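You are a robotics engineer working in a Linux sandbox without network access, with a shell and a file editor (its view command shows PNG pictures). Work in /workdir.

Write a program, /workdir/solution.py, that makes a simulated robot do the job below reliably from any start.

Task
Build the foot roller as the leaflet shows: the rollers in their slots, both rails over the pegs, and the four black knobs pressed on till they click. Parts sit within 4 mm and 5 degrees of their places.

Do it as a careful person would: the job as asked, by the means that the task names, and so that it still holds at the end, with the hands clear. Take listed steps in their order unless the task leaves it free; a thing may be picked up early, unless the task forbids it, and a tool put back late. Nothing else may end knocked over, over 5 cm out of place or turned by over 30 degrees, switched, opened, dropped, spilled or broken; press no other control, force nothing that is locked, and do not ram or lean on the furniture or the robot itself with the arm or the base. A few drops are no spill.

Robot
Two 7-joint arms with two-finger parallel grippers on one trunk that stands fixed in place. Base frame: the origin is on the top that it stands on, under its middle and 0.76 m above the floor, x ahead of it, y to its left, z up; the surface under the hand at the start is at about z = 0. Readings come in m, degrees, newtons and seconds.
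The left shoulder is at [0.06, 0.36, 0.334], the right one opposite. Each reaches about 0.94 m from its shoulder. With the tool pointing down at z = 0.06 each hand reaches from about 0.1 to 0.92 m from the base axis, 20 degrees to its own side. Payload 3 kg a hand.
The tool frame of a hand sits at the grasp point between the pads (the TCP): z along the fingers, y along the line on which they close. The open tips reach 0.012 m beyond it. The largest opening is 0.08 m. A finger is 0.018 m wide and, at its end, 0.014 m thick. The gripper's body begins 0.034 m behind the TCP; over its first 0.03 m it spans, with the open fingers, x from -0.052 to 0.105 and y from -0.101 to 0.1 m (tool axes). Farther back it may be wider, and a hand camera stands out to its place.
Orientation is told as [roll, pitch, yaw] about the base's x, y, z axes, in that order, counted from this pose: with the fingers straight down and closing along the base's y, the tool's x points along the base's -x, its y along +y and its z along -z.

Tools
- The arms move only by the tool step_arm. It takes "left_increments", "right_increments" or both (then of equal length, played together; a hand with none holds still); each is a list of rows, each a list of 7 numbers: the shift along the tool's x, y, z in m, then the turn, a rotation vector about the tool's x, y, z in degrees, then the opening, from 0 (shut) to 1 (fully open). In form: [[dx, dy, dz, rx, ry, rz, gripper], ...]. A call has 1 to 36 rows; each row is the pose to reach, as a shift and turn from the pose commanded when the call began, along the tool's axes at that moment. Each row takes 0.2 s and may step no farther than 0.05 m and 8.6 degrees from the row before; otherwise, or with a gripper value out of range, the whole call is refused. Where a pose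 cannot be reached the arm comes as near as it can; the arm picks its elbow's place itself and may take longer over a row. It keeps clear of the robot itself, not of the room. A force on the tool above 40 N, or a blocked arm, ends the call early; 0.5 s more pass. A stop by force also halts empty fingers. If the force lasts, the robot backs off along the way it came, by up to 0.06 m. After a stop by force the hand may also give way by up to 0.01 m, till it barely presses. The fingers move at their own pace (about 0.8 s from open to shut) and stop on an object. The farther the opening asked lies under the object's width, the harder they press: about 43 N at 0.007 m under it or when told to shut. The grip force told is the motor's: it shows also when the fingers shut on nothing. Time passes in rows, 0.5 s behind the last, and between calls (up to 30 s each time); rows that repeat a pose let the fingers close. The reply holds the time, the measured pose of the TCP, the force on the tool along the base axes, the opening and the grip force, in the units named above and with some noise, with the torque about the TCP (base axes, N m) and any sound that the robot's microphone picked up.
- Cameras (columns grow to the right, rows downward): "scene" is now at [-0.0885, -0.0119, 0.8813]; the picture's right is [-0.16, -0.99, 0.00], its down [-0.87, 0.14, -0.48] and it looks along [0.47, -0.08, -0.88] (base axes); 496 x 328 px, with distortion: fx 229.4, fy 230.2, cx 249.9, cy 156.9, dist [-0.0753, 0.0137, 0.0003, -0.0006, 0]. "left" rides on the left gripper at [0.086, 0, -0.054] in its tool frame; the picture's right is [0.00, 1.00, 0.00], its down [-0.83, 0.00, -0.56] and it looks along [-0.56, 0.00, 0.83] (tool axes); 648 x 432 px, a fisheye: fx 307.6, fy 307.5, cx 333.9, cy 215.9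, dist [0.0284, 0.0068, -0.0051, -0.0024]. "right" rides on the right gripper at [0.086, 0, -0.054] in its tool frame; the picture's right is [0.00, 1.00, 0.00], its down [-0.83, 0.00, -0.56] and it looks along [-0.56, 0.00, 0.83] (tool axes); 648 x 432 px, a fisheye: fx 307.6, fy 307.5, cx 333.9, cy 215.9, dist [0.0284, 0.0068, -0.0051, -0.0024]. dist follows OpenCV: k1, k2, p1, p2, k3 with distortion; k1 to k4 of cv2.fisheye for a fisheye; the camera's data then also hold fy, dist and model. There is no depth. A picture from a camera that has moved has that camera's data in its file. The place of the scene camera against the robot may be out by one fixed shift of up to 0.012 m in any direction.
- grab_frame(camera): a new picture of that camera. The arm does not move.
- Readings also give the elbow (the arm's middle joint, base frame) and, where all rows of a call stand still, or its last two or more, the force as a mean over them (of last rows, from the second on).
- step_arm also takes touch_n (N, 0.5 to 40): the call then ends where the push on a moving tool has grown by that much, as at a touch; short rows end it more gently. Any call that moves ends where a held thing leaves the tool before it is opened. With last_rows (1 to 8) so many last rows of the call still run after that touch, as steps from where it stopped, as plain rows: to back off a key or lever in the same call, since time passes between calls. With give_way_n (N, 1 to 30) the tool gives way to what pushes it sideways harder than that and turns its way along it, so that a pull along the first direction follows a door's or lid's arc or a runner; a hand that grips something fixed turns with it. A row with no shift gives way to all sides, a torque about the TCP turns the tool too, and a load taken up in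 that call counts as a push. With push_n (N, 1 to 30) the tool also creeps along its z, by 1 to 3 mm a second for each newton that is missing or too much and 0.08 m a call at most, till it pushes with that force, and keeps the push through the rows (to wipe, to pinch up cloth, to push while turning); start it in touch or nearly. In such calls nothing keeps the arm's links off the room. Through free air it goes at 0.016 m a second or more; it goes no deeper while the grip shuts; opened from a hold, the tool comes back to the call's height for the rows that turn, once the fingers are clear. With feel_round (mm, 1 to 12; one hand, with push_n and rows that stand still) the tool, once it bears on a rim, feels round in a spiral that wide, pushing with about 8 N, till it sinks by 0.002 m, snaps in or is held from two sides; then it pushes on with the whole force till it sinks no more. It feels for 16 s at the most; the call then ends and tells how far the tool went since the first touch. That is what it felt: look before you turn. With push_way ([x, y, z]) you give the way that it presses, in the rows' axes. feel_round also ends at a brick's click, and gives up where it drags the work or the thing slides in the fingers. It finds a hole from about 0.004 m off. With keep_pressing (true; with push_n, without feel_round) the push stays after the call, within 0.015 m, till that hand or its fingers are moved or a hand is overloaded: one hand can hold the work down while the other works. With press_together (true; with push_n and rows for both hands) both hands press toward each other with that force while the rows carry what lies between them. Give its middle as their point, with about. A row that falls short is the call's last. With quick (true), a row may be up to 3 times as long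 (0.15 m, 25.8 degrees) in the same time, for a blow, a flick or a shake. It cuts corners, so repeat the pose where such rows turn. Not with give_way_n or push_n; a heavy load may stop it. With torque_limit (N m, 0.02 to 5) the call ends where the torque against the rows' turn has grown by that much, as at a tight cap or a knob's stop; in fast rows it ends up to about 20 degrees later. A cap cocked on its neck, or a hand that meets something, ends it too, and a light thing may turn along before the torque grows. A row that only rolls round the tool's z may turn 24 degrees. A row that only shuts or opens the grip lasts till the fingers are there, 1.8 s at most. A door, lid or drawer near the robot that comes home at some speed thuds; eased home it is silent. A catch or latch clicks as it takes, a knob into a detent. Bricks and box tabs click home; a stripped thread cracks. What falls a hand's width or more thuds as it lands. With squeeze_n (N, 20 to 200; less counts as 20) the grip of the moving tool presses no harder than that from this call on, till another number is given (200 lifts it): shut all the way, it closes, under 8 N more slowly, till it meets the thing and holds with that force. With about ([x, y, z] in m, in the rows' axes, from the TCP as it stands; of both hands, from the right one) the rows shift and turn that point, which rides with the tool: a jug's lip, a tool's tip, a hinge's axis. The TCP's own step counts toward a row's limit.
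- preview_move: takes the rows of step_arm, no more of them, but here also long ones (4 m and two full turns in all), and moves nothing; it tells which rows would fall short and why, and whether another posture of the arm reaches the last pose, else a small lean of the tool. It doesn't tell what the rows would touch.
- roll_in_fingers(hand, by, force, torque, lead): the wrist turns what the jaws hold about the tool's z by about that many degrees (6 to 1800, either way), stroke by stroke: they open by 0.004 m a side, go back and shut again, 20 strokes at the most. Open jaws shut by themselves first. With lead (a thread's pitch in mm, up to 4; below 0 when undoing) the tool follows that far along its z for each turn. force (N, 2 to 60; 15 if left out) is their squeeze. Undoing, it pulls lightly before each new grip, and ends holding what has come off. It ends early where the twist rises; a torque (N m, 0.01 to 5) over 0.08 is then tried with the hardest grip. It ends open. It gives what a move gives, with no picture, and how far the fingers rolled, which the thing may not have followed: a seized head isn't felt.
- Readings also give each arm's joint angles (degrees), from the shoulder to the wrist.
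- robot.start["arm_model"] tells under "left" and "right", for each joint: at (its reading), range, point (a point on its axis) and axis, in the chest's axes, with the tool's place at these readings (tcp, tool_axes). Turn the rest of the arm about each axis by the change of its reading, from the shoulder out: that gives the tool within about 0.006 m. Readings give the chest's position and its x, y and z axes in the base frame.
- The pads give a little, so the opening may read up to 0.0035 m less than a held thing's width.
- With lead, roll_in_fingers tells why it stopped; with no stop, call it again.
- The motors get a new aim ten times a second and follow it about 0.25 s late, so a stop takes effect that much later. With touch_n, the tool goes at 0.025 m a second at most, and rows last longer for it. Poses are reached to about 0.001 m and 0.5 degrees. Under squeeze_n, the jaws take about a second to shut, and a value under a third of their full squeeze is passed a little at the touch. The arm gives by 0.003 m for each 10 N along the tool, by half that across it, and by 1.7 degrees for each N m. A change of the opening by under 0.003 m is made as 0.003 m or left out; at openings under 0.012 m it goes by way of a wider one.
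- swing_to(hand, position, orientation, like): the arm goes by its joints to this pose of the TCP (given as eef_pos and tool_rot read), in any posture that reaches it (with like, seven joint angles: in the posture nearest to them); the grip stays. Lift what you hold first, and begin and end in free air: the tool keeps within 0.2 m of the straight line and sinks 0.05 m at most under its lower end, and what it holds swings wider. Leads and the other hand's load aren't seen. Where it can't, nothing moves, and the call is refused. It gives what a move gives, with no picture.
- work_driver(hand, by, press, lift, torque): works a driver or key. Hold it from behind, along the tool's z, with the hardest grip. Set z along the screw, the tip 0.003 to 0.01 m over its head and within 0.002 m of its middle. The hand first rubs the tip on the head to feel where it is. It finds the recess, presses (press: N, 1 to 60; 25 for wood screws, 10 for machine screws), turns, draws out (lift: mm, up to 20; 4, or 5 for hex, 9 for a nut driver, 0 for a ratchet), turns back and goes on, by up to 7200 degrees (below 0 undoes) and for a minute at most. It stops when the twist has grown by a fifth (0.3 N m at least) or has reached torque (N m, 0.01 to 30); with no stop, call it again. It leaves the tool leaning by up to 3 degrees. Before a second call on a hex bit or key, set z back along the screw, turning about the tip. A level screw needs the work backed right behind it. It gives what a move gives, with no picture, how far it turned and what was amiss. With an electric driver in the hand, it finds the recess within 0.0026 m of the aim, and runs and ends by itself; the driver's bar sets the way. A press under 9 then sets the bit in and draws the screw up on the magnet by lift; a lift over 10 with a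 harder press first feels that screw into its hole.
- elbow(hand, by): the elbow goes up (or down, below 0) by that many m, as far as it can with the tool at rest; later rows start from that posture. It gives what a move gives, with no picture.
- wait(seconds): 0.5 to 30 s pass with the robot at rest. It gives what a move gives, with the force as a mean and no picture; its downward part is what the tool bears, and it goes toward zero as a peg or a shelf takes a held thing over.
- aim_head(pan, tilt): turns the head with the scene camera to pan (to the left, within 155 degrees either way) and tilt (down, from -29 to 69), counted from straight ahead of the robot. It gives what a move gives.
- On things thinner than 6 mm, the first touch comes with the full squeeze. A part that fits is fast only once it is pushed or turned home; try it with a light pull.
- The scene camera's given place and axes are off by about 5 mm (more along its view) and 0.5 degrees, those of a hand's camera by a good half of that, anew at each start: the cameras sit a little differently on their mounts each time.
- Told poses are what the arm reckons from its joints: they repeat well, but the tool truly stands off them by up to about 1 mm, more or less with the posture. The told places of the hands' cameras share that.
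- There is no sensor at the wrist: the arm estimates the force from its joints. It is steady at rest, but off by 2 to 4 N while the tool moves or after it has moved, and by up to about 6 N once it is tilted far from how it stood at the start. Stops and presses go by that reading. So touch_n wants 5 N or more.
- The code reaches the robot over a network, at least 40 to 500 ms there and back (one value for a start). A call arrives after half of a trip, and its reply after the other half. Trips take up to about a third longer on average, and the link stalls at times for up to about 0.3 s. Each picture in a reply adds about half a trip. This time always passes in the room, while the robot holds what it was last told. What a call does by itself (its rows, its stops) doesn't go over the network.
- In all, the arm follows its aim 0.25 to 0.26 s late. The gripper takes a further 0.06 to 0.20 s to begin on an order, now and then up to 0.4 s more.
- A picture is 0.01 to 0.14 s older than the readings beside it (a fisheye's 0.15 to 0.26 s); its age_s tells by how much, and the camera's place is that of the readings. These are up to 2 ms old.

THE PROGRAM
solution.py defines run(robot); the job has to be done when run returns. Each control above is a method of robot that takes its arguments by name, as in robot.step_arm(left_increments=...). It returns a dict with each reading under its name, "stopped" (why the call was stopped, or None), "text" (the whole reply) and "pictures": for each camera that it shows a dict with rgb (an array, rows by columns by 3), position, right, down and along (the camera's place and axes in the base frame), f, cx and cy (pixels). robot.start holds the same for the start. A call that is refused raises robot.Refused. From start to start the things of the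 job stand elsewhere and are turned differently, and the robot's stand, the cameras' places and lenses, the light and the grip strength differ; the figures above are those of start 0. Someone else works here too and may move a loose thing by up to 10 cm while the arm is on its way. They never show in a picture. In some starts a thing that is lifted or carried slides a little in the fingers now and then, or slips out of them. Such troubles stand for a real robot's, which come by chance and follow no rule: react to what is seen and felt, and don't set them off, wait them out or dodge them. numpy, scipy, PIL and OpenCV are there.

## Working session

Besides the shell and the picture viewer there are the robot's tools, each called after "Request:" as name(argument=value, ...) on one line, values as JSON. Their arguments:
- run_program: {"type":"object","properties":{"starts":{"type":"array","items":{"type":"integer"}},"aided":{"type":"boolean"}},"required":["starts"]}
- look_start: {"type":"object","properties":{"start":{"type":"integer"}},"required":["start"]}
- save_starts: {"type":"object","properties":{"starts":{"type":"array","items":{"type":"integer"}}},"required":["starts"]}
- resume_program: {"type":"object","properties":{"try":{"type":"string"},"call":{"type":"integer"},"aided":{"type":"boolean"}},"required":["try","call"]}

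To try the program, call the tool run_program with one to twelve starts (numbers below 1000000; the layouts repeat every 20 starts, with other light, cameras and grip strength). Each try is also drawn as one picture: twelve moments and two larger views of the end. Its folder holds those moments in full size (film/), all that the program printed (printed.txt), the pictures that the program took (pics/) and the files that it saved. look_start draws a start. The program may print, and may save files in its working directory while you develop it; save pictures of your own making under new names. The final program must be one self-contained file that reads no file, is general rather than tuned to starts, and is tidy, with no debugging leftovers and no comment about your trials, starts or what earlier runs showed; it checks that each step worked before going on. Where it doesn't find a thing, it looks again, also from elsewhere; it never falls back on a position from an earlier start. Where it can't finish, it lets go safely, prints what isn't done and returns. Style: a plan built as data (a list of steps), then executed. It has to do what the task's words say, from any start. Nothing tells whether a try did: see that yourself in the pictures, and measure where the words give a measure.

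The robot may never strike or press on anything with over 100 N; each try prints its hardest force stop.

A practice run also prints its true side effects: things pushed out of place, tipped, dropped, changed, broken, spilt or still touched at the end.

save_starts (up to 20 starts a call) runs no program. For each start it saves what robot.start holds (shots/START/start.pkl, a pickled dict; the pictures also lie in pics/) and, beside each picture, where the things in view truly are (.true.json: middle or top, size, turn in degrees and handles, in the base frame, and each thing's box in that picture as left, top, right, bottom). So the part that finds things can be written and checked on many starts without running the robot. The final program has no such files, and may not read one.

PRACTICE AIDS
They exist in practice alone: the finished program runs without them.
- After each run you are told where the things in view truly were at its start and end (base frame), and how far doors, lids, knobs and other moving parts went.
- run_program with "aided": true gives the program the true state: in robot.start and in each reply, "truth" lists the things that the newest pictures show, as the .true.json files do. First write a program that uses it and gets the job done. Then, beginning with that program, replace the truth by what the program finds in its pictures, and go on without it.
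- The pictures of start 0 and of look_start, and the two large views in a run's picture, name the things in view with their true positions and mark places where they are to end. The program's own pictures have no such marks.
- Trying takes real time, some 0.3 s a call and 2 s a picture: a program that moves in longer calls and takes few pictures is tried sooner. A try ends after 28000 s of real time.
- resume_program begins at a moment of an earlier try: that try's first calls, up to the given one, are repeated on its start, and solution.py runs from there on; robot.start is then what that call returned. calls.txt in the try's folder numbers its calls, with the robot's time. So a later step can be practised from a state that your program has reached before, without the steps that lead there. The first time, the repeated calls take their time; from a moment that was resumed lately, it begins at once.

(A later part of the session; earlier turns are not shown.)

```bash
cd /workdir/runs; for d in $(ls -d 0* | tail -4); do echo == $d; grep 'MOVED\|HELD\|LOST\|REFUSED\|>>' $d/printed.txt | cut -c1-200; done
```

```text
== 006_start11
HELD ro0 beaded roller [-0.3 -0.8 -3.8] yaw 1.0 tilt 90 op 0.0266 [0.388, -0.09, 0.086]
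HELD ro1 beaded roller [ 0.2  1.4 -4. ] yaw 2.0 tilt 90 op 0.0266 [0.431, -0.087, 0.086]
MOVED beaded roller [0.387, -0.089, 0.038] [0.432, -0.089, 0.038] 1.0 1.0 90
MOVED beaded roller [0.432, -0.089, 0.038] [0.387, -0.089, 0.038] 1.0 1.0 90
MOVED beaded roller [0.387, -0.089, 0.038] [0.432, -0.089, 0.038] 1.0 1.0 90
MOVED beaded roller [0.432, -0.089, 0.038] [0.387, -0.089, 0.038] 1.0 1.0 90
MOVED beaded roller [0.387, -0.089, 0.038] [0.432, -0.089, 0.038] 1.0 1.0 90
HELD ro2 knobbly roller [ 0.1  0.4 -5.4] yaw 2.0 tilt 90 op 0.0269 [0.344, -0.09, 0.084]
MOVED beaded roller [0.432, -0.089, 0.038] [0.39, -0.089, 0.038] 1.0 1.0 90
MOVED beaded roller [0.39, -0.089, 0.038] [0.433, -0.089, 0.038] 1.0 1.0 90
MOVED beaded roller [0.433, -0.089, 0.038] [0.39, -0.089, 0.038] 1.0 1.0 90
MOVED beaded roller [0.39, -0.089, 0.038] [0.433, -0.089, 0.038] 1.0 1.0 90
HELD ro3 knobbly roller [ 0.  -1.4 -5.2] yaw -178.0 tilt 90 op 0.0269 [0.476, -0.09, 0.084]
MOVED beaded roller [0.433, -0.089, 0.038] [0.389, -0.089, 0.038] 1.0 1.0 90
MOVED beaded roller [0.389, -0.089, 0.038] [0.431, -0.089, 0.039] 1.0 1.0 90
MOVED knobbly roller [0.344, -0.092, 0.038] [0.476, -0.088, 0.038] 1.0 -179.0 90
MOVED beaded roller [0.431, -0.089, 0.039] [0.389, -0.089, 0.038] 1.0 1.0 90
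MOVED beaded roller [0.389, -0.089, 0.038] [0.431, -0.089, 0.039] 1.0 1.0 90
MOVED knobbly roller [0.476, -0.088, 0.038] [0.344, -0.092, 0.038] -179.0 1.0 90
MOVED knobbly roller [0.344, -0.092, 0.038] [0.476, -0.088, 0.038] 1.0 -179.0 90
MOVED beaded roller [0.431, -0.089, 0.039] [0.389, -0.089, 0.038] 1.0 1.0 90
MOVED beaded roller [0.389, -0.089, 0.038] [0.431, -0.089, 0.039] 1.0 1.0 90
MOVED knobbly roller [0.476, -0.088, 0.038] [0.344, -0.092, 0.038] -179.0 1.0 90
MOVED knobbly roller [0.344, -0.092, 0.038] [0.476, -0.088, 0.038] 1.0 -179.0 90
HELD ro4 ribbed roller [ 0.  -0.4 -4.4] yaw 1.0 tilt 90 op 0.0266 [0.302, -0.093, 0.086]
MOVED beaded roller [0.431, -0.089, 0.039] [0.39, -0.089, 0.038] 1.0 1.0 90
MOVED beaded roller [0.39, -0.089, 0.038] [0.434, -0.089, 0.038] 1.0 1.0 90
MOVED knobbly roller [0.476, -0.088, 0.038] [0.346, -0.092, 0.038] -179.0 1.0 90
MOVED knobbly roller [0.346, -0.092, 0.038] [0.478, -0.088, 0.038] 1.0 -179.0 90
MOVED beaded roller [0.434, -0.089, 0.038] [0.39, -0.089, 0.038] 1.0 1.0 90
MOVED beaded roller [0.39, -0.089, 0.038] [0.434, -0.089, 0.038] 1.0 1.0 90
MOVED knobbly roller [0.478, -0.088, 0.038] [0.346, -0.092, 0.038] -179.0 1.0 90
MOVED knobbly roller [0.346, -0.092, 0.038] [0.478, -0.088, 0.038] 1.0 -179.0 90
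HELD ro5 ribbed roller [ 0.2 -0.5 -4.2] yaw 0.0 tilt 90 op 0.0266 [0.521, -0.088, 0.086]
MOVED beaded roller [0.434, -0.089, 0.038] [0.39, -0.089, 0.038] 1.0 1.0 90
MOVED beaded roller [0.39, -0.089, 0.038] [0.434, -0.089, 0.038] 1.0 1.0 90
MOVED knobbly roller [0.478, -0.088, 0.038] [0.346, -0.092, 0.038] -179.0 1.0 90
MOVED knobbly roller [0.346, -0.092, 0.038] [0.476, -0.088, 0.038] 1.0 -179.0 90
MOVED beaded roller [0.434, -0.089, 0.038] [0.39, -0.089, 0.038] 1.0 1.0 90
MOVED beaded roller [0.39, -0.089, 0.038] [0.434, -0.089, 0.038] 1.0 1.0 90
MOVED knobbly roller [0.476, -0.088, 0.038] [0.346, -0.092, 0.038] -179.0 1.0 90
MOVED knobbly roller [0.346, -0.092, 0.038] [0.476, -0.088, 0.038] 1.0 -179.0 90
MOVED beaded roller [0.434, -0.089, 0.038] [0.39, -0.089, 0.038] 1.0 1.0 90
MOVED beaded roller [0.39, -0.089, 0.038] [0.434, -0.089, 0.038] 1.0 1.0 90
MOVED knobbly roller [0.476, -0.088, 0.038] [0.346, -0.092, 0.038] -179.0 1.0 90
MOVED knobbly roller [0.346, -0.092, 0.038] [0.476, -0.088, 0.038] 1.0 -179.0 90
MOVED beaded roller [0.434, -0.089, 0.038] [0.39, -0.089, 0.038] 1.0 1.0 90
MOVED beaded roller [0.39, -0.089, 0.038] [0.434, -0.089, 0.038] 1.0 1.0 90
MOVED knobbly roller [0.476, -0.088, 0.038] [0.346, -0.092, 0.038] -179.0 1.0 90
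MOVED knobbly roller [0.346, -0.092, 0.038] [0.476, -0.088, 0.038] 1.0 -179.0 90
MOVED beaded roller [0.434, -0.089, 0.038] [0.39, -0.089, 0.038] 1.0 1.0 90
MOVED beaded roller [0.39, -0.089, 0.038] [0.434, -0.089, 0.038] 1.0 1.0 90
MOVED knobbly roller [0.476, -0.088, 0.038] [0.346, -0.092, 0.038] -179.0 1.0 90
MOVED knobbly roller [0.346, -0.092, 0.038] [0.476, -0.088, 0.038] 1.0 -179.0 90
MOVED ribbed roller [0.302, -0.092, 0.038] [0.522, -0.088, 0.038] 1.0 1.0 90
MOVED beaded roller [0.434, -0.089, 0.038] [0.39, -0.089, 0.038] 1.0 1.0 90
MOVED beaded roller [0.39, -0.089, 0.038] [0.434, -0.089, 0.038] 1.0 1.0 90
MOVED knobbly roller [0.476, -0.088, 0.038] [0.346, -0.092, 0.038] -179.0 1.0 90
MOVED knobbly roller [0.346, -0.092, 0.038] [0.476, -0.088, 0.038] 1.0 -179.0 90
MOVED ribbed roller [0.522, -0.088, 0.038] [0.302, -0.092, 0.038] 1.0 1.0 90
MOVED ribbed roller [0.302, -0.092, 0.038] [0.522, -0.088, 0.038] 1.0 1.0 90
MOVED beaded roller [0.434, -0.089, 0.038] [0.39, -0.089, 0.038] 1.0 1.0 90
MOVED beaded roller [0.39, -0.089, 0.038] [0.434, -0.089, 0.038] 1.0 1.0 90
MOVED knobbly roller [0.476, -0.088, 0.038] [0.346, -0.092, 0.038] -179.0 1.0 90
MOVED knobbly roller [0.346, -0.092, 0.038] [0.476, -0.088, 0.038] 1.0 -179.0 90
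MOVED ribbed roller [0.522, -0.088, 0.038] [0.302, -0.092, 0.038] 1.0 1.0 90
MOVED ribbed roller [0.302, -0.092, 0.038] [0.522, -0.088, 0.038] 1.0 1.0 90
HELD ra0 keeper rail [-0.2  0.4 -4.3] yaw -89.0 tilt 0 op 0.0173 [0.408, 0.012, 0.105]
   >> the left tool went since the first touch: [0.0029, 0.0033, 0.0]
MOVED foot roller frame [0.411, -0.09, 0.034] [0.413, -0.087, 0.034] -89.0 -89.0 0
MOVED beaded roller [0.434, -0.089, 0.038] [0.39, -0.087, 0.038] 1.0 1.0 90
MOVED beaded roller [0.39, -0.087, 0.038] [0.436, -0.087, 0.038] 1.0 1.0 90
MOVED knobbly roller [0.476, -0.088, 0.038] [0.348, -0.089, 0.038] -179.0 1.0 90
MOVED knobbly roller [0.348, -0.089, 0.038] [0.478, -0.087, 0.038] 1.0 -180.0 90
MOVED ribbed roller [0.522, -0.088, 0.038] [0.304, -0.089, 0.038] 1.0 1.0 90
MOVED ribbed roller [0.304, -0.089, 0.038] [0.524, -0.088, 0.038] 1.0 0.0 90
HELD after keeper rail [  3.4   2.9 -80.8] yaw -89.0 tilt 0 op 0.0283 [0.413, -0.015, 0.049]
MOVED beaded roller [0.436, -0.087, 0.038] [0.39, -0.087, 0.038] 1.0 1.0 90
MOVED beaded roller [0.39, -0.087, 0.038] [0.436, -0.087, 0.038] 1.0 1.0 90
MOVED knobbly roller [0.478, -0.087, 0.038] [0.348, -0.089, 0.038] -180.0 1.0 90
MOVED knobbly roller [0.348, -0.089, 0.038] [0.478, -0.087, 0.038] 1.0 -180.0 90
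MOVED ribbed roller [0.524, -0.088, 0.038] [0.304, -0.089, 0.038] 0.0 1.0 90
MOVED ribbed roller [0.304, -0.089, 0.038] [0.524, -0.088, 0.038] 1.0 0.0 90
MOVED beaded roller [0.436, -0.087, 0.038] [0.39, -0.087, 0.038] 1.0 1.0 90
MOVED beaded roller [0.39, -0.087, 0.038] [0.436, -0.087, 0.038] 1.0 1.0 90
MOVED knobbly roller [0.478, -0.087, 0.038] [0.348, -0.089, 0.038] -180.0 1.0 90
MOVED knobbly roller [0.348, -0.089, 0.038] [0.478, -0.087, 0.038] 1.0 -180.0 90
MOVED ribbed roller [0.524, -0.088, 0.038] [0.304, -0.089, 0.038] 0.0 1.0 90
MOVED ribbed roller [0.304, -0.089, 0.038] [0.524, -0.088, 0.038] 1.0 0.0 90
HELD ra1 keeper rail [ 0.3 -0.1 -5.2] yaw -89.0 tilt 0 op 0.017 [0.415, -0.189, 0.104]
MOVED beaded roller [0.436, -0.087, 0.038] [0.39, -0.087, 0.038] 1.0 1.0 90
MOVED beaded roller [0.39, -0.087, 0.038] [0.436, -0.087, 0.038] 1.0 1.0 90
MOVED knobbly roller [0.478, -0.087, 0.038] [0.348, -0.089, 0.038] -180.0 1.0 90
MOVED knobbly roller [0.348, -0.089, 0.038] [0.478, -0.087, 0.038] 1.0 -180.0 90
MOVED ribbed roller [0.524, -0.088, 0.038] [0.304, -0.089, 0.038] 0.0 1.0 90
MOVED ribbed roller [0.304, -0.089, 0.038] [0.524, -0.088, 0.038] 1.0 0.0 90
HELD after keeper rail [  0.6  -1.1 -80.6] yaw -89.0 tilt 0 op 0.0281 [0.415, -0.16, 0.049]
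MOVED beaded roller [0.436, -0.087, 0.038] [0.39, -0.087, 0.038] 1.0 1.0 90
MOVED beaded roller [0.39, -0.087, 0.038] [0.436, -0.087, 0.038] 1.0 1.0 90
MOVED knobbly roller [0.478, -0.087, 0.038] [0.348, -0.089, 0.038] -180.0 1.0 90
MOVED knobbly roller [0.348, -0.089, 0.038] [0.478, -0.087, 0.038] 1.0 -180.0 90
MOVED ribbed roller [0.524, -0.088, 0.038] [0.304, -0.089, 0.038] 0.0 1.0 90
MOVED ribbed roller [0.304, -0.089, 0.038] [0.524, -0.088, 0.038] 1.0 0.0 90
MOVED beaded roller [0.436, -0.087, 0.038] [0.39, -0.087, 0.038] 1.0 1.0 90
MOVED beaded roller [0.39, -0.087, 0.038] [0.436, -0.087, 0.038] 1.0 1.0 90
MOVED knobbly roller [0.478, -0.087, 0.038] [0.348, -0.089, 0.038] -180.0 1.0 90
MOVED knobbly roller [0.348, -0.089, 0.038] [0.478, -0.087, 0.038] 1.0 -180.0 90
MOVED ribbed roller [0.524, -0.088, 0.038] [0.304, -0.089, 0.038] 0.0 1.0 90
MOVED ribbed roller [0.304, -0.089, 0.038] [0.524, -0.088, 0.038] 1.0 0.0 90
MOVED keeper rail [0.413, -0.015, 0.049] [0.415, -0.16, 0.049] -89.0 -89.0 0
MOVED beaded roller [0.436, -0.087, 0.038] [0.39, -0.087, 0.038] 1.0 1.0 90
MOVED beaded roller [0.39, -0.087, 0.038] [0.436, -0.087, 0.038] 1.0 1.0 90
MOVED knobbly roller [0.478, -0.087, 0.038] [0.348, -0.089, 0.038] -180.0 1.0 90
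MOVED knobbly roller [0.348, -0.089, 0.038] [0.478, -0.087, 0.038] 1.0 -180.0 90
MOVED ribbed roller [0.524, -0.088, 0.038] [0.304, -0.089, 0.038] 0.0 1.0 90
MOVED ribbed roller [0.304, -0.089, 0.038] [0.524, -0.088, 0.038] 1.0 0.0 90
MOVED keeper rail [0.415, -0.16, 0.049] [0.413, -0.015, 0.049] -89.0 -89.0 0
MOVED keeper rail [0.413, -0.015, 0.049] [0.415, -0.16, 0.049] -89.0 -89.0 0
   >> right hand out of reach, approached as far as the arm can: row 1 (row 1: joint 4 at its end (1 is at the shoulder); short by 0.01 m and 0.0 degrees)
   >> right hand out of reach, approached as far as the arm can: row 1 (row 1: the arm would meet the robot's body; short by 0.036 m and 0.0 degrees)
   >> right hand out of reach, approached as far as the arm can: row 1 (row 1: the arm would meet the robot's body; short by 0.032 m and 0.0 degrees)
MOVED beaded roller [0.436, -0.087, 0.038] [0.39, -0.087, 0.038] 1.0 1.0 90
MOVED beaded roller [0.39, -0.087, 0.038] [0.436, -0.087, 0.038] 1.0 1.0 90
MOVED knobbly roller [0.478, -0.087, 0.038] [0.348, -0.089, 0.038] -180.0 1.0 90
MOVED knobbly roller [0.348, -0.089, 0.038] [0.478, -0.087, 0.038] 1.0 -180.0 90
MOVED ribbed roller [0.524, -0.088, 0.038] [0.304, -0.089, 0.038] 0.0 1.0 90
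MOVED ribbed roller [0.304, -0.089, 0.038] [0.524, -0.088, 0.038] 1.0 0.0 90
MOVED keeper rail [0.415, -0.16, 0.049] [0.413, -0.015, 0.049] -89.0 -89.0 0
MOVED keeper rail [0.413, -0.015, 0.049] [0.415, -0.16, 0.049] -89.0 -89.0 0
HELD kn0 press knob [  57.5 -221.1  -95.9] yaw -80.0 tilt 0 op 0.0 [0.385, -0.381, 0.014]
LOST
MOVED beaded roller [0.436, -0.087, 0.038] [0.39, -0.087, 0.038] 1.0 1.0 90
MOVED beaded roller [0.39, -0.087, 0.038] [0.436, -0.087, 0.038] 1.0 1.0 90
MOVED knobbly roller [0.478, -0.087, 0.038] [0.348, -0.089, 0.038] -180.0 1.0 90
MOVED knobbly roller [0.348, -0.089, 0.038] [0.478, -0.087, 0.038] 1.0 -180.0 90
MOVED ribbed roller [0.524, -0.088, 0.038] [0.304, -0.089, 0.038] 0.0 1.0 90
MOVED ribbed roller [0.304, -0.089, 0.038] [0.524, -0.088, 0.038] 1.0 0.0 90
MOVED keeper rail [0.415, -0.16, 0.049] [0.413, -0.015, 0.049] -89.0 -89.0 0
MOVED keeper rail [0.413, -0.015, 0.049] [0.415, -0.16, 0.049] -89.0 -89.0 0
MOVED beaded roller [0.436, -0.087, 0.038] [0.39, -0.087, 0.038] 1.0 1.0 90
MOVED beaded roller [0.39, -0.087, 0.038] [0.436, -0.087, 0.038] 1.0 1.0 90
MOVED knobbly roller [0.478, -0.087, 0.038] [0.348, -0.089, 0.038] -180.0 1.0 90
MOVED knobbly roller [0.348, -0.089, 0.038] [0.478, -0.087, 0.038] 1.0 -180.0 90
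MOVED ribbed roller [0.524, -0.088, 0.038] [0.304, -0.089, 0.038] 0.0 1.0 90
MOVED ribbed roller [0.304, -0.089, 0.038] [0.524, -0.088, 0.038] 1.0 0.0 90
MOVED keeper rail [0.415, -0.16, 0.049] [0.413, -0.015, 0.049] -89.0 -89.0 0
MOVED keeper rail [0.413, -0.015, 0.049] [0.415, -0.16, 0.049] -89.0 -89.0 0
REFUSED it found no way there; nothing moved
   >> right hand out of reach, approached as far as the arm can: row 8 (row 8: joint 7 at its end (1 is at the shoulder); short by 0.003 m and 2.0 degrees)
MOVED beaded roller [0.436, -0.087, 0.038] [0.39, -0.087, 0.038] 1.0 1.0 90
MOVED beaded roller [0.39, -0.087, 0.038] [0.436, -0.087, 0.038] 1.0 1.0 90
MOVED knobbly roller [0.478, -0.087, 0.038] [0.348, -0.089, 0.038] -180.0 1.0 90
MOVED knobbly roller [0.348, -0.089, 0.038] [0.478, -0.087, 0.038] 1.0 -180.0 90
MOVED ribbed roller [0.524, -0.088, 0.038] [0.304, -0.089, 0.038] 0.0 1.0 90
MOVED ribbed roller [0.304, -0.089, 0.038] [0.524, -0.088, 0.038] 1.0 0.0 90
MOVED keeper rail [0.415, -0.16, 0.049] [0.413, -0.015, 0.049] -89.0 -89.0 0
MOVED keeper rail [0.413, -0.015, 0.049] [0.415, -0.16, 0.049] -89.0 -89.0 0
HELD kn1 press knob [ 0.1 -0.1 -7.9] yaw -140.0 tilt 0 op 0.0178 [0.326, -0.264, 0.102]
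   >> right hand out of reach, approached as far as the arm can: row 1 (row 1: joint 7 at its end (1 is at the shoulder); short by 0.016 m and 8.0 degrees)
== 006_start16
HELD ro0 beaded roller [-0.4 -0.5 -4. ] yaw -5.0 tilt 90 op 0.0267 [0.287, -0.126, 0.086]
HELD ro1 beaded roller [-0.8 -0.2 -3.4] yaw -8.0 tilt 90 op 0.0267 [0.33, -0.13, 0.086]
MOVED beaded roller [0.288, -0.126, 0.038] [0.331, -0.13, 0.038] -6.0 -6.0 90
MOVED beaded roller [0.331, -0.13, 0.038] [0.288, -0.126, 0.038] -6.0 -6.0 90
MOVED beaded roller [0.288, -0.126, 0.038] [0.331, -0.13, 0.038] -6.0 -6.0 90
MOVED beaded roller [0.331, -0.13, 0.038] [0.288, -0.126, 0.038] -6.0 -6.0 90
MOVED beaded roller [0.288, -0.126, 0.038] [0.331, -0.13, 0.038] -6.0 -6.0 90
HELD ro2 knobbly roller [-0.3  0.1 -5.4] yaw 174.0 tilt 90 op 0.027 [0.244, -0.121, 0.085]
MOVED beaded roller [0.331, -0.13, 0.038] [0.289, -0.126, 0.038] -6.0 174.0 90
MOVED beaded roller [0.289, -0.126, 0.038] [0.332, -0.131, 0.038] 174.0 -6.0 90
MOVED beaded roller [0.332, -0.131, 0.038] [0.289, -0.126, 0.038] -6.0 174.0 90
MOVED beaded roller [0.289, -0.126, 0.038] [0.332, -0.131, 0.038] 174.0 -6.0 90
HELD ro3 knobbly roller [-0.8 -0.2 -6.1] yaw 174.0 tilt 90 op 0.027 [0.374, -0.135, 0.084]
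MOVED beaded roller [0.332, -0.131, 0.038] [0.288, -0.126, 0.038] -6.0 174.0 90
MOVED beaded roller [0.288, -0.126, 0.038] [0.33, -0.13, 0.038] 174.0 -6.0 90
MOVED knobbly roller [0.244, -0.121, 0.038] [0.374, -0.134, 0.038] 174.0 174.0 90
MOVED beaded roller [0.33, -0.13, 0.038] [0.288, -0.126, 0.038] -6.0 174.0 90
MOVED beaded roller [0.288, -0.126, 0.038] [0.33, -0.13, 0.038] 174.0 -6.0 90
MOVED knobbly roller [0.374, -0.134, 0.038] [0.244, -0.121, 0.038] 174.0 174.0 90
MOVED knobbly roller [0.244, -0.121, 0.038] [0.374, -0.134, 0.038] 174.0 174.0 90
MOVED beaded roller [0.33, -0.13, 0.038] [0.288, -0.126, 0.038] -6.0 174.0 90
MOVED beaded roller [0.288, -0.126, 0.038] [0.33, -0.13, 0.038] 174.0 -6.0 90
MOVED knobbly roller [0.374, -0.134, 0.038] [0.244, -0.121, 0.038] 174.0 174.0 90
MOVED knobbly roller [0.244, -0.121, 0.038] [0.374, -0.134, 0.038] 174.0 174.0 90
HELD ro4 ribbed roller [-0.4 -1.4 -5.2] yaw -5.0 tilt 90 op 0.027 [0.2, -0.118, 0.085]
MOVED beaded roller [0.33, -0.13, 0.038] [0.288, -0.126, 0.038] -6.0 174.0 90
MOVED beaded roller [0.288, -0.126, 0.038] [0.331, -0.13, 0.038] 174.0 -6.0 90
< truncated lines 190-607 >
...OVED knobbly roller [0.201, -0.048, 0.038] [0.333, -0.045, 0.038] 2.0 -178.0 90
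MOVED beaded roller [0.288, -0.046, 0.038] [0.245, -0.049, 0.038] 2.0 2.0 90
MOVED beaded roller [0.245, -0.049, 0.038] [0.288, -0.046, 0.038] 2.0 2.0 90
MOVED knobbly roller [0.333, -0.045, 0.038] [0.201, -0.048, 0.038] -178.0 2.0 90
MOVED knobbly roller [0.201, -0.048, 0.038] [0.333, -0.045, 0.038] 2.0 -178.0 90
MOVED beaded roller [0.288, -0.046, 0.038] [0.245, -0.049, 0.038] 2.0 2.0 90
MOVED beaded roller [0.245, -0.049, 0.038] [0.288, -0.046, 0.038] 2.0 2.0 90
MOVED knobbly roller [0.333, -0.045, 0.038] [0.201, -0.048, 0.038] -178.0 2.0 90
MOVED knobbly roller [0.201, -0.048, 0.038] [0.333, -0.045, 0.038] 2.0 -178.0 90
HELD ro4 ribbed roller [ 0.1  0.9 -4.7] yaw 1.0 tilt 90 op 0.0267 [0.157, -0.05, 0.085]
MOVED beaded roller [0.288, -0.046, 0.038] [0.245, -0.049, 0.038] 2.0 2.0 90
MOVED beaded roller [0.245, -0.049, 0.038] [0.288, -0.046, 0.038] 2.0 2.0 90
MOVED knobbly roller [0.333, -0.045, 0.038] [0.201, -0.048, 0.038] -178.0 -178.0 90
MOVED knobbly roller [0.201, -0.048, 0.038] [0.333, -0.045, 0.038] -178.0 -178.0 90
MOVED beaded roller [0.288, -0.046, 0.038] [0.245, -0.049, 0.038] 2.0 2.0 90
MOVED beaded roller [0.245, -0.049, 0.038] [0.288, -0.046, 0.038] 2.0 2.0 90
MOVED knobbly roller [0.333, -0.045, 0.038] [0.201, -0.048, 0.038] -178.0 -178.0 90
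MOVED knobbly roller [0.201, -0.048, 0.038] [0.333, -0.045, 0.038] -178.0 -178.0 90
HELD ro5 ribbed roller [ 0.5 -0.7 -4.7] yaw -177.0 tilt 90 op 0.027 [0.377, -0.043, 0.086]
MOVED foot roller frame [0.267, -0.047, 0.034] [0.264, -0.047, 0.034] -88.0 -88.0 0
MOVED beaded roller [0.288, -0.046, 0.038] [0.243, -0.049, 0.038] 2.0 2.0 90
MOVED beaded roller [0.243, -0.049, 0.038] [0.286, -0.046, 0.038] 2.0 2.0 90
MOVED knobbly roller [0.333, -0.045, 0.038] [0.199, -0.048, 0.038] -178.0 -178.0 90
MOVED knobbly roller [0.199, -0.048, 0.038] [0.329, -0.045, 0.038] -178.0 -178.0 90
MOVED beaded roller [0.286, -0.046, 0.038] [0.243, -0.049, 0.038] 2.0 2.0 90
MOVED beaded roller [0.243, -0.049, 0.038] [0.286, -0.046, 0.038] 2.0 2.0 90
MOVED knobbly roller [0.329, -0.045, 0.038] [0.199, -0.048, 0.038] -178.0 -178.0 90
MOVED knobbly roller [0.199, -0.048, 0.038] [0.329, -0.045, 0.038] -178.0 -178.0 90
MOVED beaded roller [0.286, -0.046, 0.038] [0.243, -0.049, 0.038] 2.0 2.0 90
MOVED beaded roller [0.243, -0.049, 0.038] [0.286, -0.046, 0.038] 2.0 2.0 90
MOVED knobbly roller [0.329, -0.045, 0.038] [0.199, -0.048, 0.038] -178.0 -178.0 90
MOVED knobbly roller [0.199, -0.048, 0.038] [0.329, -0.045, 0.038] -178.0 -178.0 90
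MOVED beaded roller [0.286, -0.046, 0.038] [0.243, -0.049, 0.038] 2.0 2.0 90
MOVED beaded roller [0.243, -0.049, 0.038] [0.286, -0.046, 0.038] 2.0 2.0 90
MOVED knobbly roller [0.329, -0.045, 0.038] [0.199, -0.048, 0.038] -178.0 -178.0 90
MOVED knobbly roller [0.199, -0.048, 0.038] [0.329, -0.045, 0.038] -178.0 -178.0 90
MOVED beaded roller [0.286, -0.046, 0.038] [0.243, -0.049, 0.038] 2.0 2.0 90
MOVED beaded roller [0.243, -0.049, 0.038] [0.286, -0.046, 0.038] 2.0 2.0 90
MOVED knobbly roller [0.329, -0.045, 0.038] [0.199, -0.048, 0.038] -178.0 -178.0 90
MOVED knobbly roller [0.199, -0.048, 0.038] [0.329, -0.045, 0.038] -178.0 -178.0 90
MOVED ribbed roller [0.157, -0.05, 0.038] [0.154, -0.05, 0.038] 3.0 2.0 90
MOVED ribbed roller [0.154, -0.05, 0.038] [0.374, -0.043, 0.038] 2.0 -178.0 90
MOVED beaded roller [0.286, -0.046, 0.038] [0.243, -0.049, 0.038] 2.0 2.0 90
MOVED beaded roller [0.243, -0.049, 0.038] [0.286, -0.046, 0.038] 2.0 2.0 90
MOVED knobbly roller [0.329, -0.045, 0.038] [0.199, -0.048, 0.038] -178.0 -178.0 90
MOVED knobbly roller [0.199, -0.048, 0.038] [0.329, -0.045, 0.038] -178.0 -178.0 90
MOVED ribbed roller [0.374, -0.043, 0.038] [0.154, -0.05, 0.038] -178.0 2.0 90
MOVED ribbed roller [0.154, -0.05, 0.038] [0.374, -0.043, 0.038] 2.0 -178.0 90
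MOVED beaded roller [0.286, -0.046, 0.038] [0.243, -0.049, 0.038] 2.0 2.0 90
MOVED beaded roller [0.243, -0.049, 0.038] [0.286, -0.046, 0.038] 2.0 2.0 90
MOVED knobbly roller [0.329, -0.045, 0.038] [0.199, -0.048, 0.038] -178.0 -178.0 90
MOVED knobbly roller [0.199, -0.048, 0.038] [0.329, -0.045, 0.038] -178.0 -178.0 90
MOVED ribbed roller [0.374, -0.043, 0.038] [0.154, -0.05, 0.038] -178.0 2.0 90
MOVED ribbed roller [0.154, -0.05, 0.038] [0.374, -0.043, 0.038] 2.0 -178.0 90
HELD ra0 keeper rail [ 0.2  0.2 -6.1] yaw -88.0 tilt 0 op 0.017 [0.26, 0.055, 0.104]
   >> the left tool went since the first touch: [0.0005, 0.0012, 0.0]
MOVED beaded roller [0.286, -0.046, 0.038] [0.243, -0.048, 0.038] 2.0 2.0 90
MOVED beaded roller [0.243, -0.048, 0.038] [0.286, -0.046, 0.038] 2.0 2.0 90
MOVED knobbly roller [0.329, -0.045, 0.038] [0.199, -0.048, 0.038] -178.0 -178.0 90
MOVED knobbly roller [0.199, -0.048, 0.038] [0.329, -0.044, 0.038] -178.0 -178.0 90
MOVED ribbed roller [0.374, -0.043, 0.038] [0.155, -0.05, 0.038] -178.0 2.0 90
MOVED ribbed roller [0.155, -0.05, 0.038] [0.374, -0.043, 0.038] 2.0 -178.0 90
HELD after keeper rail [  0.5   0.6 -81.1] yaw -88.0 tilt 0 op 0.0282 [0.262, 0.026, 0.049]
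MOVED beaded roller [0.286, -0.046, 0.038] [0.243, -0.048, 0.038] 2.0 2.0 90
MOVED beaded roller [0.243, -0.048, 0.038] [0.286, -0.046, 0.038] 2.0 2.0 90
MOVED knobbly roller [0.329, -0.044, 0.038] [0.199, -0.048, 0.038] -178.0 -178.0 90
MOVED knobbly roller [0.199, -0.048, 0.038] [0.329, -0.044, 0.038] -178.0 -178.0 90
MOVED ribbed roller [0.374, -0.043, 0.038] [0.155, -0.05, 0.038] -178.0 2.0 90
MOVED ribbed roller [0.155, -0.05, 0.038] [0.374, -0.043, 0.038] 2.0 -178.0 90
MOVED beaded roller [0.286, -0.046, 0.038] [0.243, -0.048, 0.038] 2.0 2.0 90
MOVED beaded roller [0.243, -0.048, 0.038] [0.286, -0.046, 0.038] 2.0 2.0 90
MOVED knobbly roller [0.329, -0.044, 0.038] [0.199, -0.048, 0.038] -178.0 -178.0 90
MOVED knobbly roller [0.199, -0.048, 0.038] [0.329, -0.044, 0.038] -178.0 -178.0 90
MOVED ribbed roller [0.374, -0.043, 0.038] [0.155, -0.05, 0.038] -178.0 2.0 90
MOVED ribbed roller [0.155, -0.05, 0.038] [0.374, -0.043, 0.038] 2.0 -178.0 90
HELD ra1 keeper rail [-0.6  0.6 -5.5] yaw -88.0 tilt 0 op 0.017 [0.267, -0.147, 0.104]
MOVED beaded roller [0.286, -0.046, 0.038] [0.242, -0.047, 0.039] 2.0 2.0 90
MOVED beaded roller [0.242, -0.047, 0.039] [0.286, -0.045, 0.038] 2.0 2.0 90
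MOVED knobbly roller [0.329, -0.044, 0.038] [0.199, -0.048, 0.038] -178.0 -178.0 90
MOVED knobbly roller [0.199, -0.048, 0.038] [0.329, -0.044, 0.038] -178.0 -178.0 90
MOVED ribbed roller [0.374, -0.043, 0.038] [0.155, -0.05, 0.038] -178.0 2.0 90
MOVED ribbed roller [0.155, -0.05, 0.038] [0.374, -0.043, 0.038] 2.0 -178.0 90
HELD after keeper rail [  0.   -1.5 -80.4] yaw -88.0 tilt 0 op 0.0282 [0.266, -0.119, 0.049]
MOVED beaded roller [0.286, -0.045, 0.038] [0.242, -0.047, 0.039] 2.0 2.0 90
MOVED beaded roller [0.242, -0.047, 0.039] [0.286, -0.045, 0.038] 2.0 2.0 90
MOVED knobbly roller [0.329, -0.044, 0.038] [0.199, -0.048, 0.038] -178.0 -178.0 90
MOVED knobbly roller [0.199, -0.048, 0.038] [0.329, -0.044, 0.038] -178.0 -178.0 90
MOVED ribbed roller [0.374, -0.043, 0.038] [0.155, -0.05, 0.038] -178.0 2.0 90
MOVED ribbed roller [0.155, -0.05, 0.038] [0.374, -0.043, 0.038] 2.0 -178.0 90
MOVED beaded roller [0.286, -0.045, 0.038] [0.242, -0.047, 0.039] 2.0 2.0 90
MOVED beaded roller [0.242, -0.047, 0.039] [0.286, -0.045, 0.038] 2.0 2.0 90
MOVED knobbly roller [0.329, -0.044, 0.038] [0.199, -0.048, 0.038] -178.0 -178.0 90
MOVED knobbly roller [0.199, -0.048, 0.038] [0.329, -0.044, 0.038] -178.0 -178.0 90
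MOVED ribbed roller [0.374, -0.043, 0.038] [0.155, -0.05, 0.038] -178.0 2.0 90
MOVED ribbed roller [0.155, -0.05, 0.038] [0.374, -0.043, 0.038] 2.0 -178.0 90
MOVED keeper rail [0.298, -0.253, 0.021] [0.266, -0.119, 0.049] -91.0 -88.0 0
MOVED beaded roller [0.286, -0.045, 0.038] [0.242, -0.047, 0.039] 2.0 2.0 90
MOVED beaded roller [0.242, -0.047, 0.039] [0.286, -0.045, 0.038] 2.0 2.0 90
MOVED knobbly roller [0.329, -0.044, 0.038] [0.199, -0.048, 0.038] -178.0 -178.0 90
MOVED knobbly roller [0.199, -0.048, 0.038] [0.329, -0.044, 0.038] -178.0 -178.0 90
MOVED ribbed roller [0.374, -0.043, 0.038] [0.155, -0.05, 0.038] -178.0 2.0 90
MOVED ribbed roller [0.155, -0.05, 0.038] [0.374, -0.043, 0.038] 2.0 -178.0 90
   >> right hand out of reach, approached as far as the arm can: row 1 (row 1: joint 4 at its end (1 is at the shoulder); short by 0.01 m and 0.0 degrees)
   >> right hand out of reach, approached as far as the arm can: row 1 (row 1: joint 4 at its end (1 is at the shoulder); short by 0.036 m and 0.0 degrees)
   >> right hand out of reach, approached as far as the arm can: row 1 (row 1: joint 4 at its end (1 is at the shoulder); short by 0.04 m and 0.0 degrees)
   >> right hand out of reach, approached as far as the arm can: row 1 (row 1: joint 2, 4 at its end (1 is at the shoulder); short by 0.021 m and 5.0 degrees)
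MOVED beaded roller [0.286, -0.045, 0.038] [0.242, -0.047, 0.039] 2.0 2.0 90
MOVED beaded roller [0.242, -0.047, 0.039] [0.286, -0.045, 0.038] 2.0 2.0 90
MOVED knobbly roller [0.329, -0.044, 0.038] [0.199, -0.048, 0.038] -178.0 -178.0 90
MOVED knobbly roller [0.199, -0.048, 0.038] [0.329, -0.044, 0.038] -178.0 -178.0 90
MOVED ribbed roller [0.374, -0.043, 0.038] [0.155, -0.05, 0.038] -178.0 2.0 90
MOVED ribbed roller [0.155, -0.05, 0.038] [0.374, -0.043, 0.038] 2.0 -178.0 90
HELD kn0 press knob [ -26.7  -59.4 -147.7] yaw -91.0 tilt 0 op 0.0 [0.266, -0.316, 0.014]
LOST
MOVED beaded roller [0.286, -0.045, 0.038] [0.242, -0.047, 0.039] 2.0 2.0 90
MOVED beaded roller [0.242, -0.047, 0.039] [0.286, -0.045, 0.038] 2.0 2.0 90
MOVED knobbly roller [0.329, -0.044, 0.038] [0.199, -0.048, 0.038] -178.0 -178.0 90
MOVED knobbly roller [0.199, -0.048, 0.038] [0.329, -0.044, 0.038] -178.0 -178.0 90
MOVED ribbed roller [0.374, -0.043, 0.038] [0.155, -0.05, 0.038] -178.0 2.0 90
MOVED ribbed roller [0.155, -0.05, 0.038] [0.374, -0.043, 0.038] 2.0 -178.0 90
REFUSED it found no way there; nothing moved
MOVED beaded roller [0.286, -0.045, 0.038] [0.242, -0.047, 0.039] 2.0 2.0 90
MOVED beaded roller [0.242, -0.047, 0.039] [0.286, -0.045, 0.038] 2.0 2.0 90
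MOVED knobbly roller [0.329, -0.044, 0.038] [0.199, -0.048, 0.038] -178.0 -178.0 90
MOVED knobbly roller [0.199, -0.048, 0.038] [0.329, -0.044, 0.038] -178.0 -178.0 90
MOVED ribbed roller [0.374, -0.043, 0.038] [0.155, -0.05, 0.038] -178.0 2.0 90
MOVED ribbed roller [0.155, -0.05, 0.038] [0.374, -0.043, 0.038] 2.0 -178.0 90
   >> right hand out of reach, approached as far as the arm can: row 1 (row 1: joint 4 at its end (1 is at the shoulder); short by 0.006 m and 1.0 degrees)
   >> right hand out of reach, approached as far as the arm can: row 1 (row 1: joint 4 at its end (1 is at the shoulder); short by 0.033 m and 4.0 degrees)
   >> right hand out of reach, approached as far as the arm can: row 1 (row 1: joint 4 at its end (1 is at the shoulder); short by 0.033 m and 5.0 degrees)
MOVED beaded roller [0.286, -0.045, 0.038] [0.242, -0.047, 0.039] 2.0 2.0 90
MOVED beaded roller [0.242, -0.047, 0.039] [0.286, -0.045, 0.038] 2.0 2.0 90
MOVED knobbly roller [0.329, -0.044, 0.038] [0.199, -0.048, 0.038] -178.0 -178.0 90
MOVED knobbly roller [0.199, -0.048, 0.038] [0.329, -0.044, 0.038] -178.0 -178.0 90
MOVED ribbed roller [0.374, -0.043, 0.038] [0.155, -0.05, 0.038] -178.0 2.0 90
MOVED ribbed roller [0.155, -0.05, 0.038] [0.374, -0.043, 0.038] 2.0 -178.0 90
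HELD kn1 press knob [  31.5 -338.7  -96.8] yaw -91.0 tilt 0 op 0.0 [0.206, -0.315, 0.014]
LOST
MOVED beaded roller [0.286, -0.045, 0.038] [0.242, -0.047, 0.039] 2.0 2.0 90
MOVED beaded roller [0.242, -0.047, 0.039] [0.286, -0.045, 0.038] 2.0 2.0 90
MOVED knobbly roller [0.329, -0.044, 0.038] [0.199, -0.048, 0.038] -178.0 -178.0 90
MOVED knobbly roller [0.199, -0.048, 0.038] [0.329, -0.044, 0.038] -178.0 -178.0 90
MOVED ribbed roller [0.374, -0.043, 0.038] [0.155, -0.05, 0.038] -178.0 2.0 90
MOVED ribbed roller [0.155, -0.05, 0.038] [0.374, -0.043, 0.038] 2.0 -178.0 90
MOVED beaded roller [0.286, -0.045, 0.038] [0.242, -0.047, 0.039] 2.0 2.0 90
MOVED beaded roller [0.242, -0.047, 0.039] [0.286, -0.045, 0.038] 2.0 2.0 90
MOVED knobbly roller [0.329, -0.044, 0.038] [0.199, -0.048, 0.038] -178.0 -178.0 90
MOVED knobbly roller [0.199, -0.048, 0.038] [0.329, -0.044, 0.038] -178.0 -178.0 90
MOVED ribbed roller [0.374, -0.043, 0.038] [0.155, -0.05, 0.038] -178.0 2.0 90
MOVED ribbed roller [0.155, -0.05, 0.038] [0.374, -0.043, 0.038] 2.0 -178.0 90
MOVED beaded roller [0.286, -0.045, 0.038] [0.242, -0.047, 0.039] 2.0 2.0 90
MOVED beaded roller [0.242, -0.047, 0.039] [0.286, -0.045, 0.038] 2.0 2.0 90
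MOVED knobbly roller [0.329, -0.044, 0.038] [0.199, -0.048, 0.038] -178.0 -178.0 90
MOVED knobbly roller [0.199, -0.048, 0.038] [0.329, -0.044, 0.038] -178.0 -178.0 90
MOVED ribbed roller [0.374, -0.043, 0.038] [0.155, -0.05, 0.038] -178.0 2.0 90
MOVED ribbed roller [0.155, -0.05, 0.038] [0.374, -0.043, 0.038] 2.0 -178.0 90
MOVED beaded roller [0.286, -0.045, 0.038] [0.242, -0.047, 0.039] 2.0 2.0 90
MOVED beaded roller [0.242, -0.047, 0.039] [0.286, -0.045, 0.038] 2.0 2.0 90
MOVED knobbly roller [0.329, -0.044, 0.038] [0.199, -0.048, 0.038] -178.0 -178.0 90
MOVED knobbly roller [0.199, -0.048, 0.038] [0.329, -0.044, 0.038] -178.0 -178.0 90
MOVED ribbed roller [0.374, -0.043, 0.038] [0.155, -0.05, 0.038] -178.0 2.0 90
MOVED ribbed roller [0.155, -0.05, 0.038] [0.374, -0.043, 0.038] 2.0 -178.0 90
HELD kn2 press knob [-0.6 -0.7 -7.3] yaw 1.0 tilt 0 op 0.0183 [0.353, -0.115, 0.103]
   >> the right tool went since the first touch: [-0.0031, -0.0008, -0.0002]
MOVED beaded roller [0.286, -0.045, 0.038] [0.24, -0.046, 0.038] 2.0 2.0 90
MOVED beaded roller [0.24, -0.046, 0.038] [0.284, -0.045, 0.038] 2.0 2.0 90
MOVED knobbly roller [0.329, -0.044, 0.038] [0.196, -0.045, 0.038] -178.0 -179.0 90
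MOVED knobbly roller [0.196, -0.045, 0.038] [0.328, -0.044, 0.038] -179.0 -178.0 90
MOVED ribbed roller [0.374, -0.043, 0.038] [0.151, -0.046, 0.038] -178.0 1.0 90
MOVED ribbed roller [0.151, -0.046, 0.038] [0.372, -0.043, 0.038] 1.0 -179.0 90
REFUSED it found no way there; nothing moved
   >> right hand out of reach, approached as far as the arm can: row 8 (row 8: joint 7 at its end (1 is at the shoulder); short by 0.015 m and 8.0 degrees)
MOVED beaded roller [0.284, -0.045, 0.038] [0.24, -0.046, 0.038] 2.0 2.0 90
MOVED beaded roller [0.24, -0.046, 0.038] [0.284, -0.045, 0.038] 2.0 2.0 90
MOVED knobbly roller [0.328, -0.044, 0.038] [0.196, -0.045, 0.038] -178.0 -179.0 90
MOVED knobbly roller [0.196, -0.045, 0.038] [0.328, -0.044, 0.038] -179.0 -178.0 90
MOVED ribbed roller [0.372, -0.043, 0.038] [0.151, -0.046, 0.038] -179.0 1.0 90
MOVED ribbed roller [0.151, -0.046, 0.038] [0.372, -0.043, 0.038] 1.0 -179.0 90
HELD kn3 press knob [ 0.2  0.1 -7.4] yaw -145.0 tilt 0 op 0.0183 [0.375, -0.212, 0.102]
   >> right hand out of reach, approached as far as the arm can: row 1 (row 1: joint 7 at its end (1 is at the shoulder); short by 0.015 m and 8.0 degrees)
```

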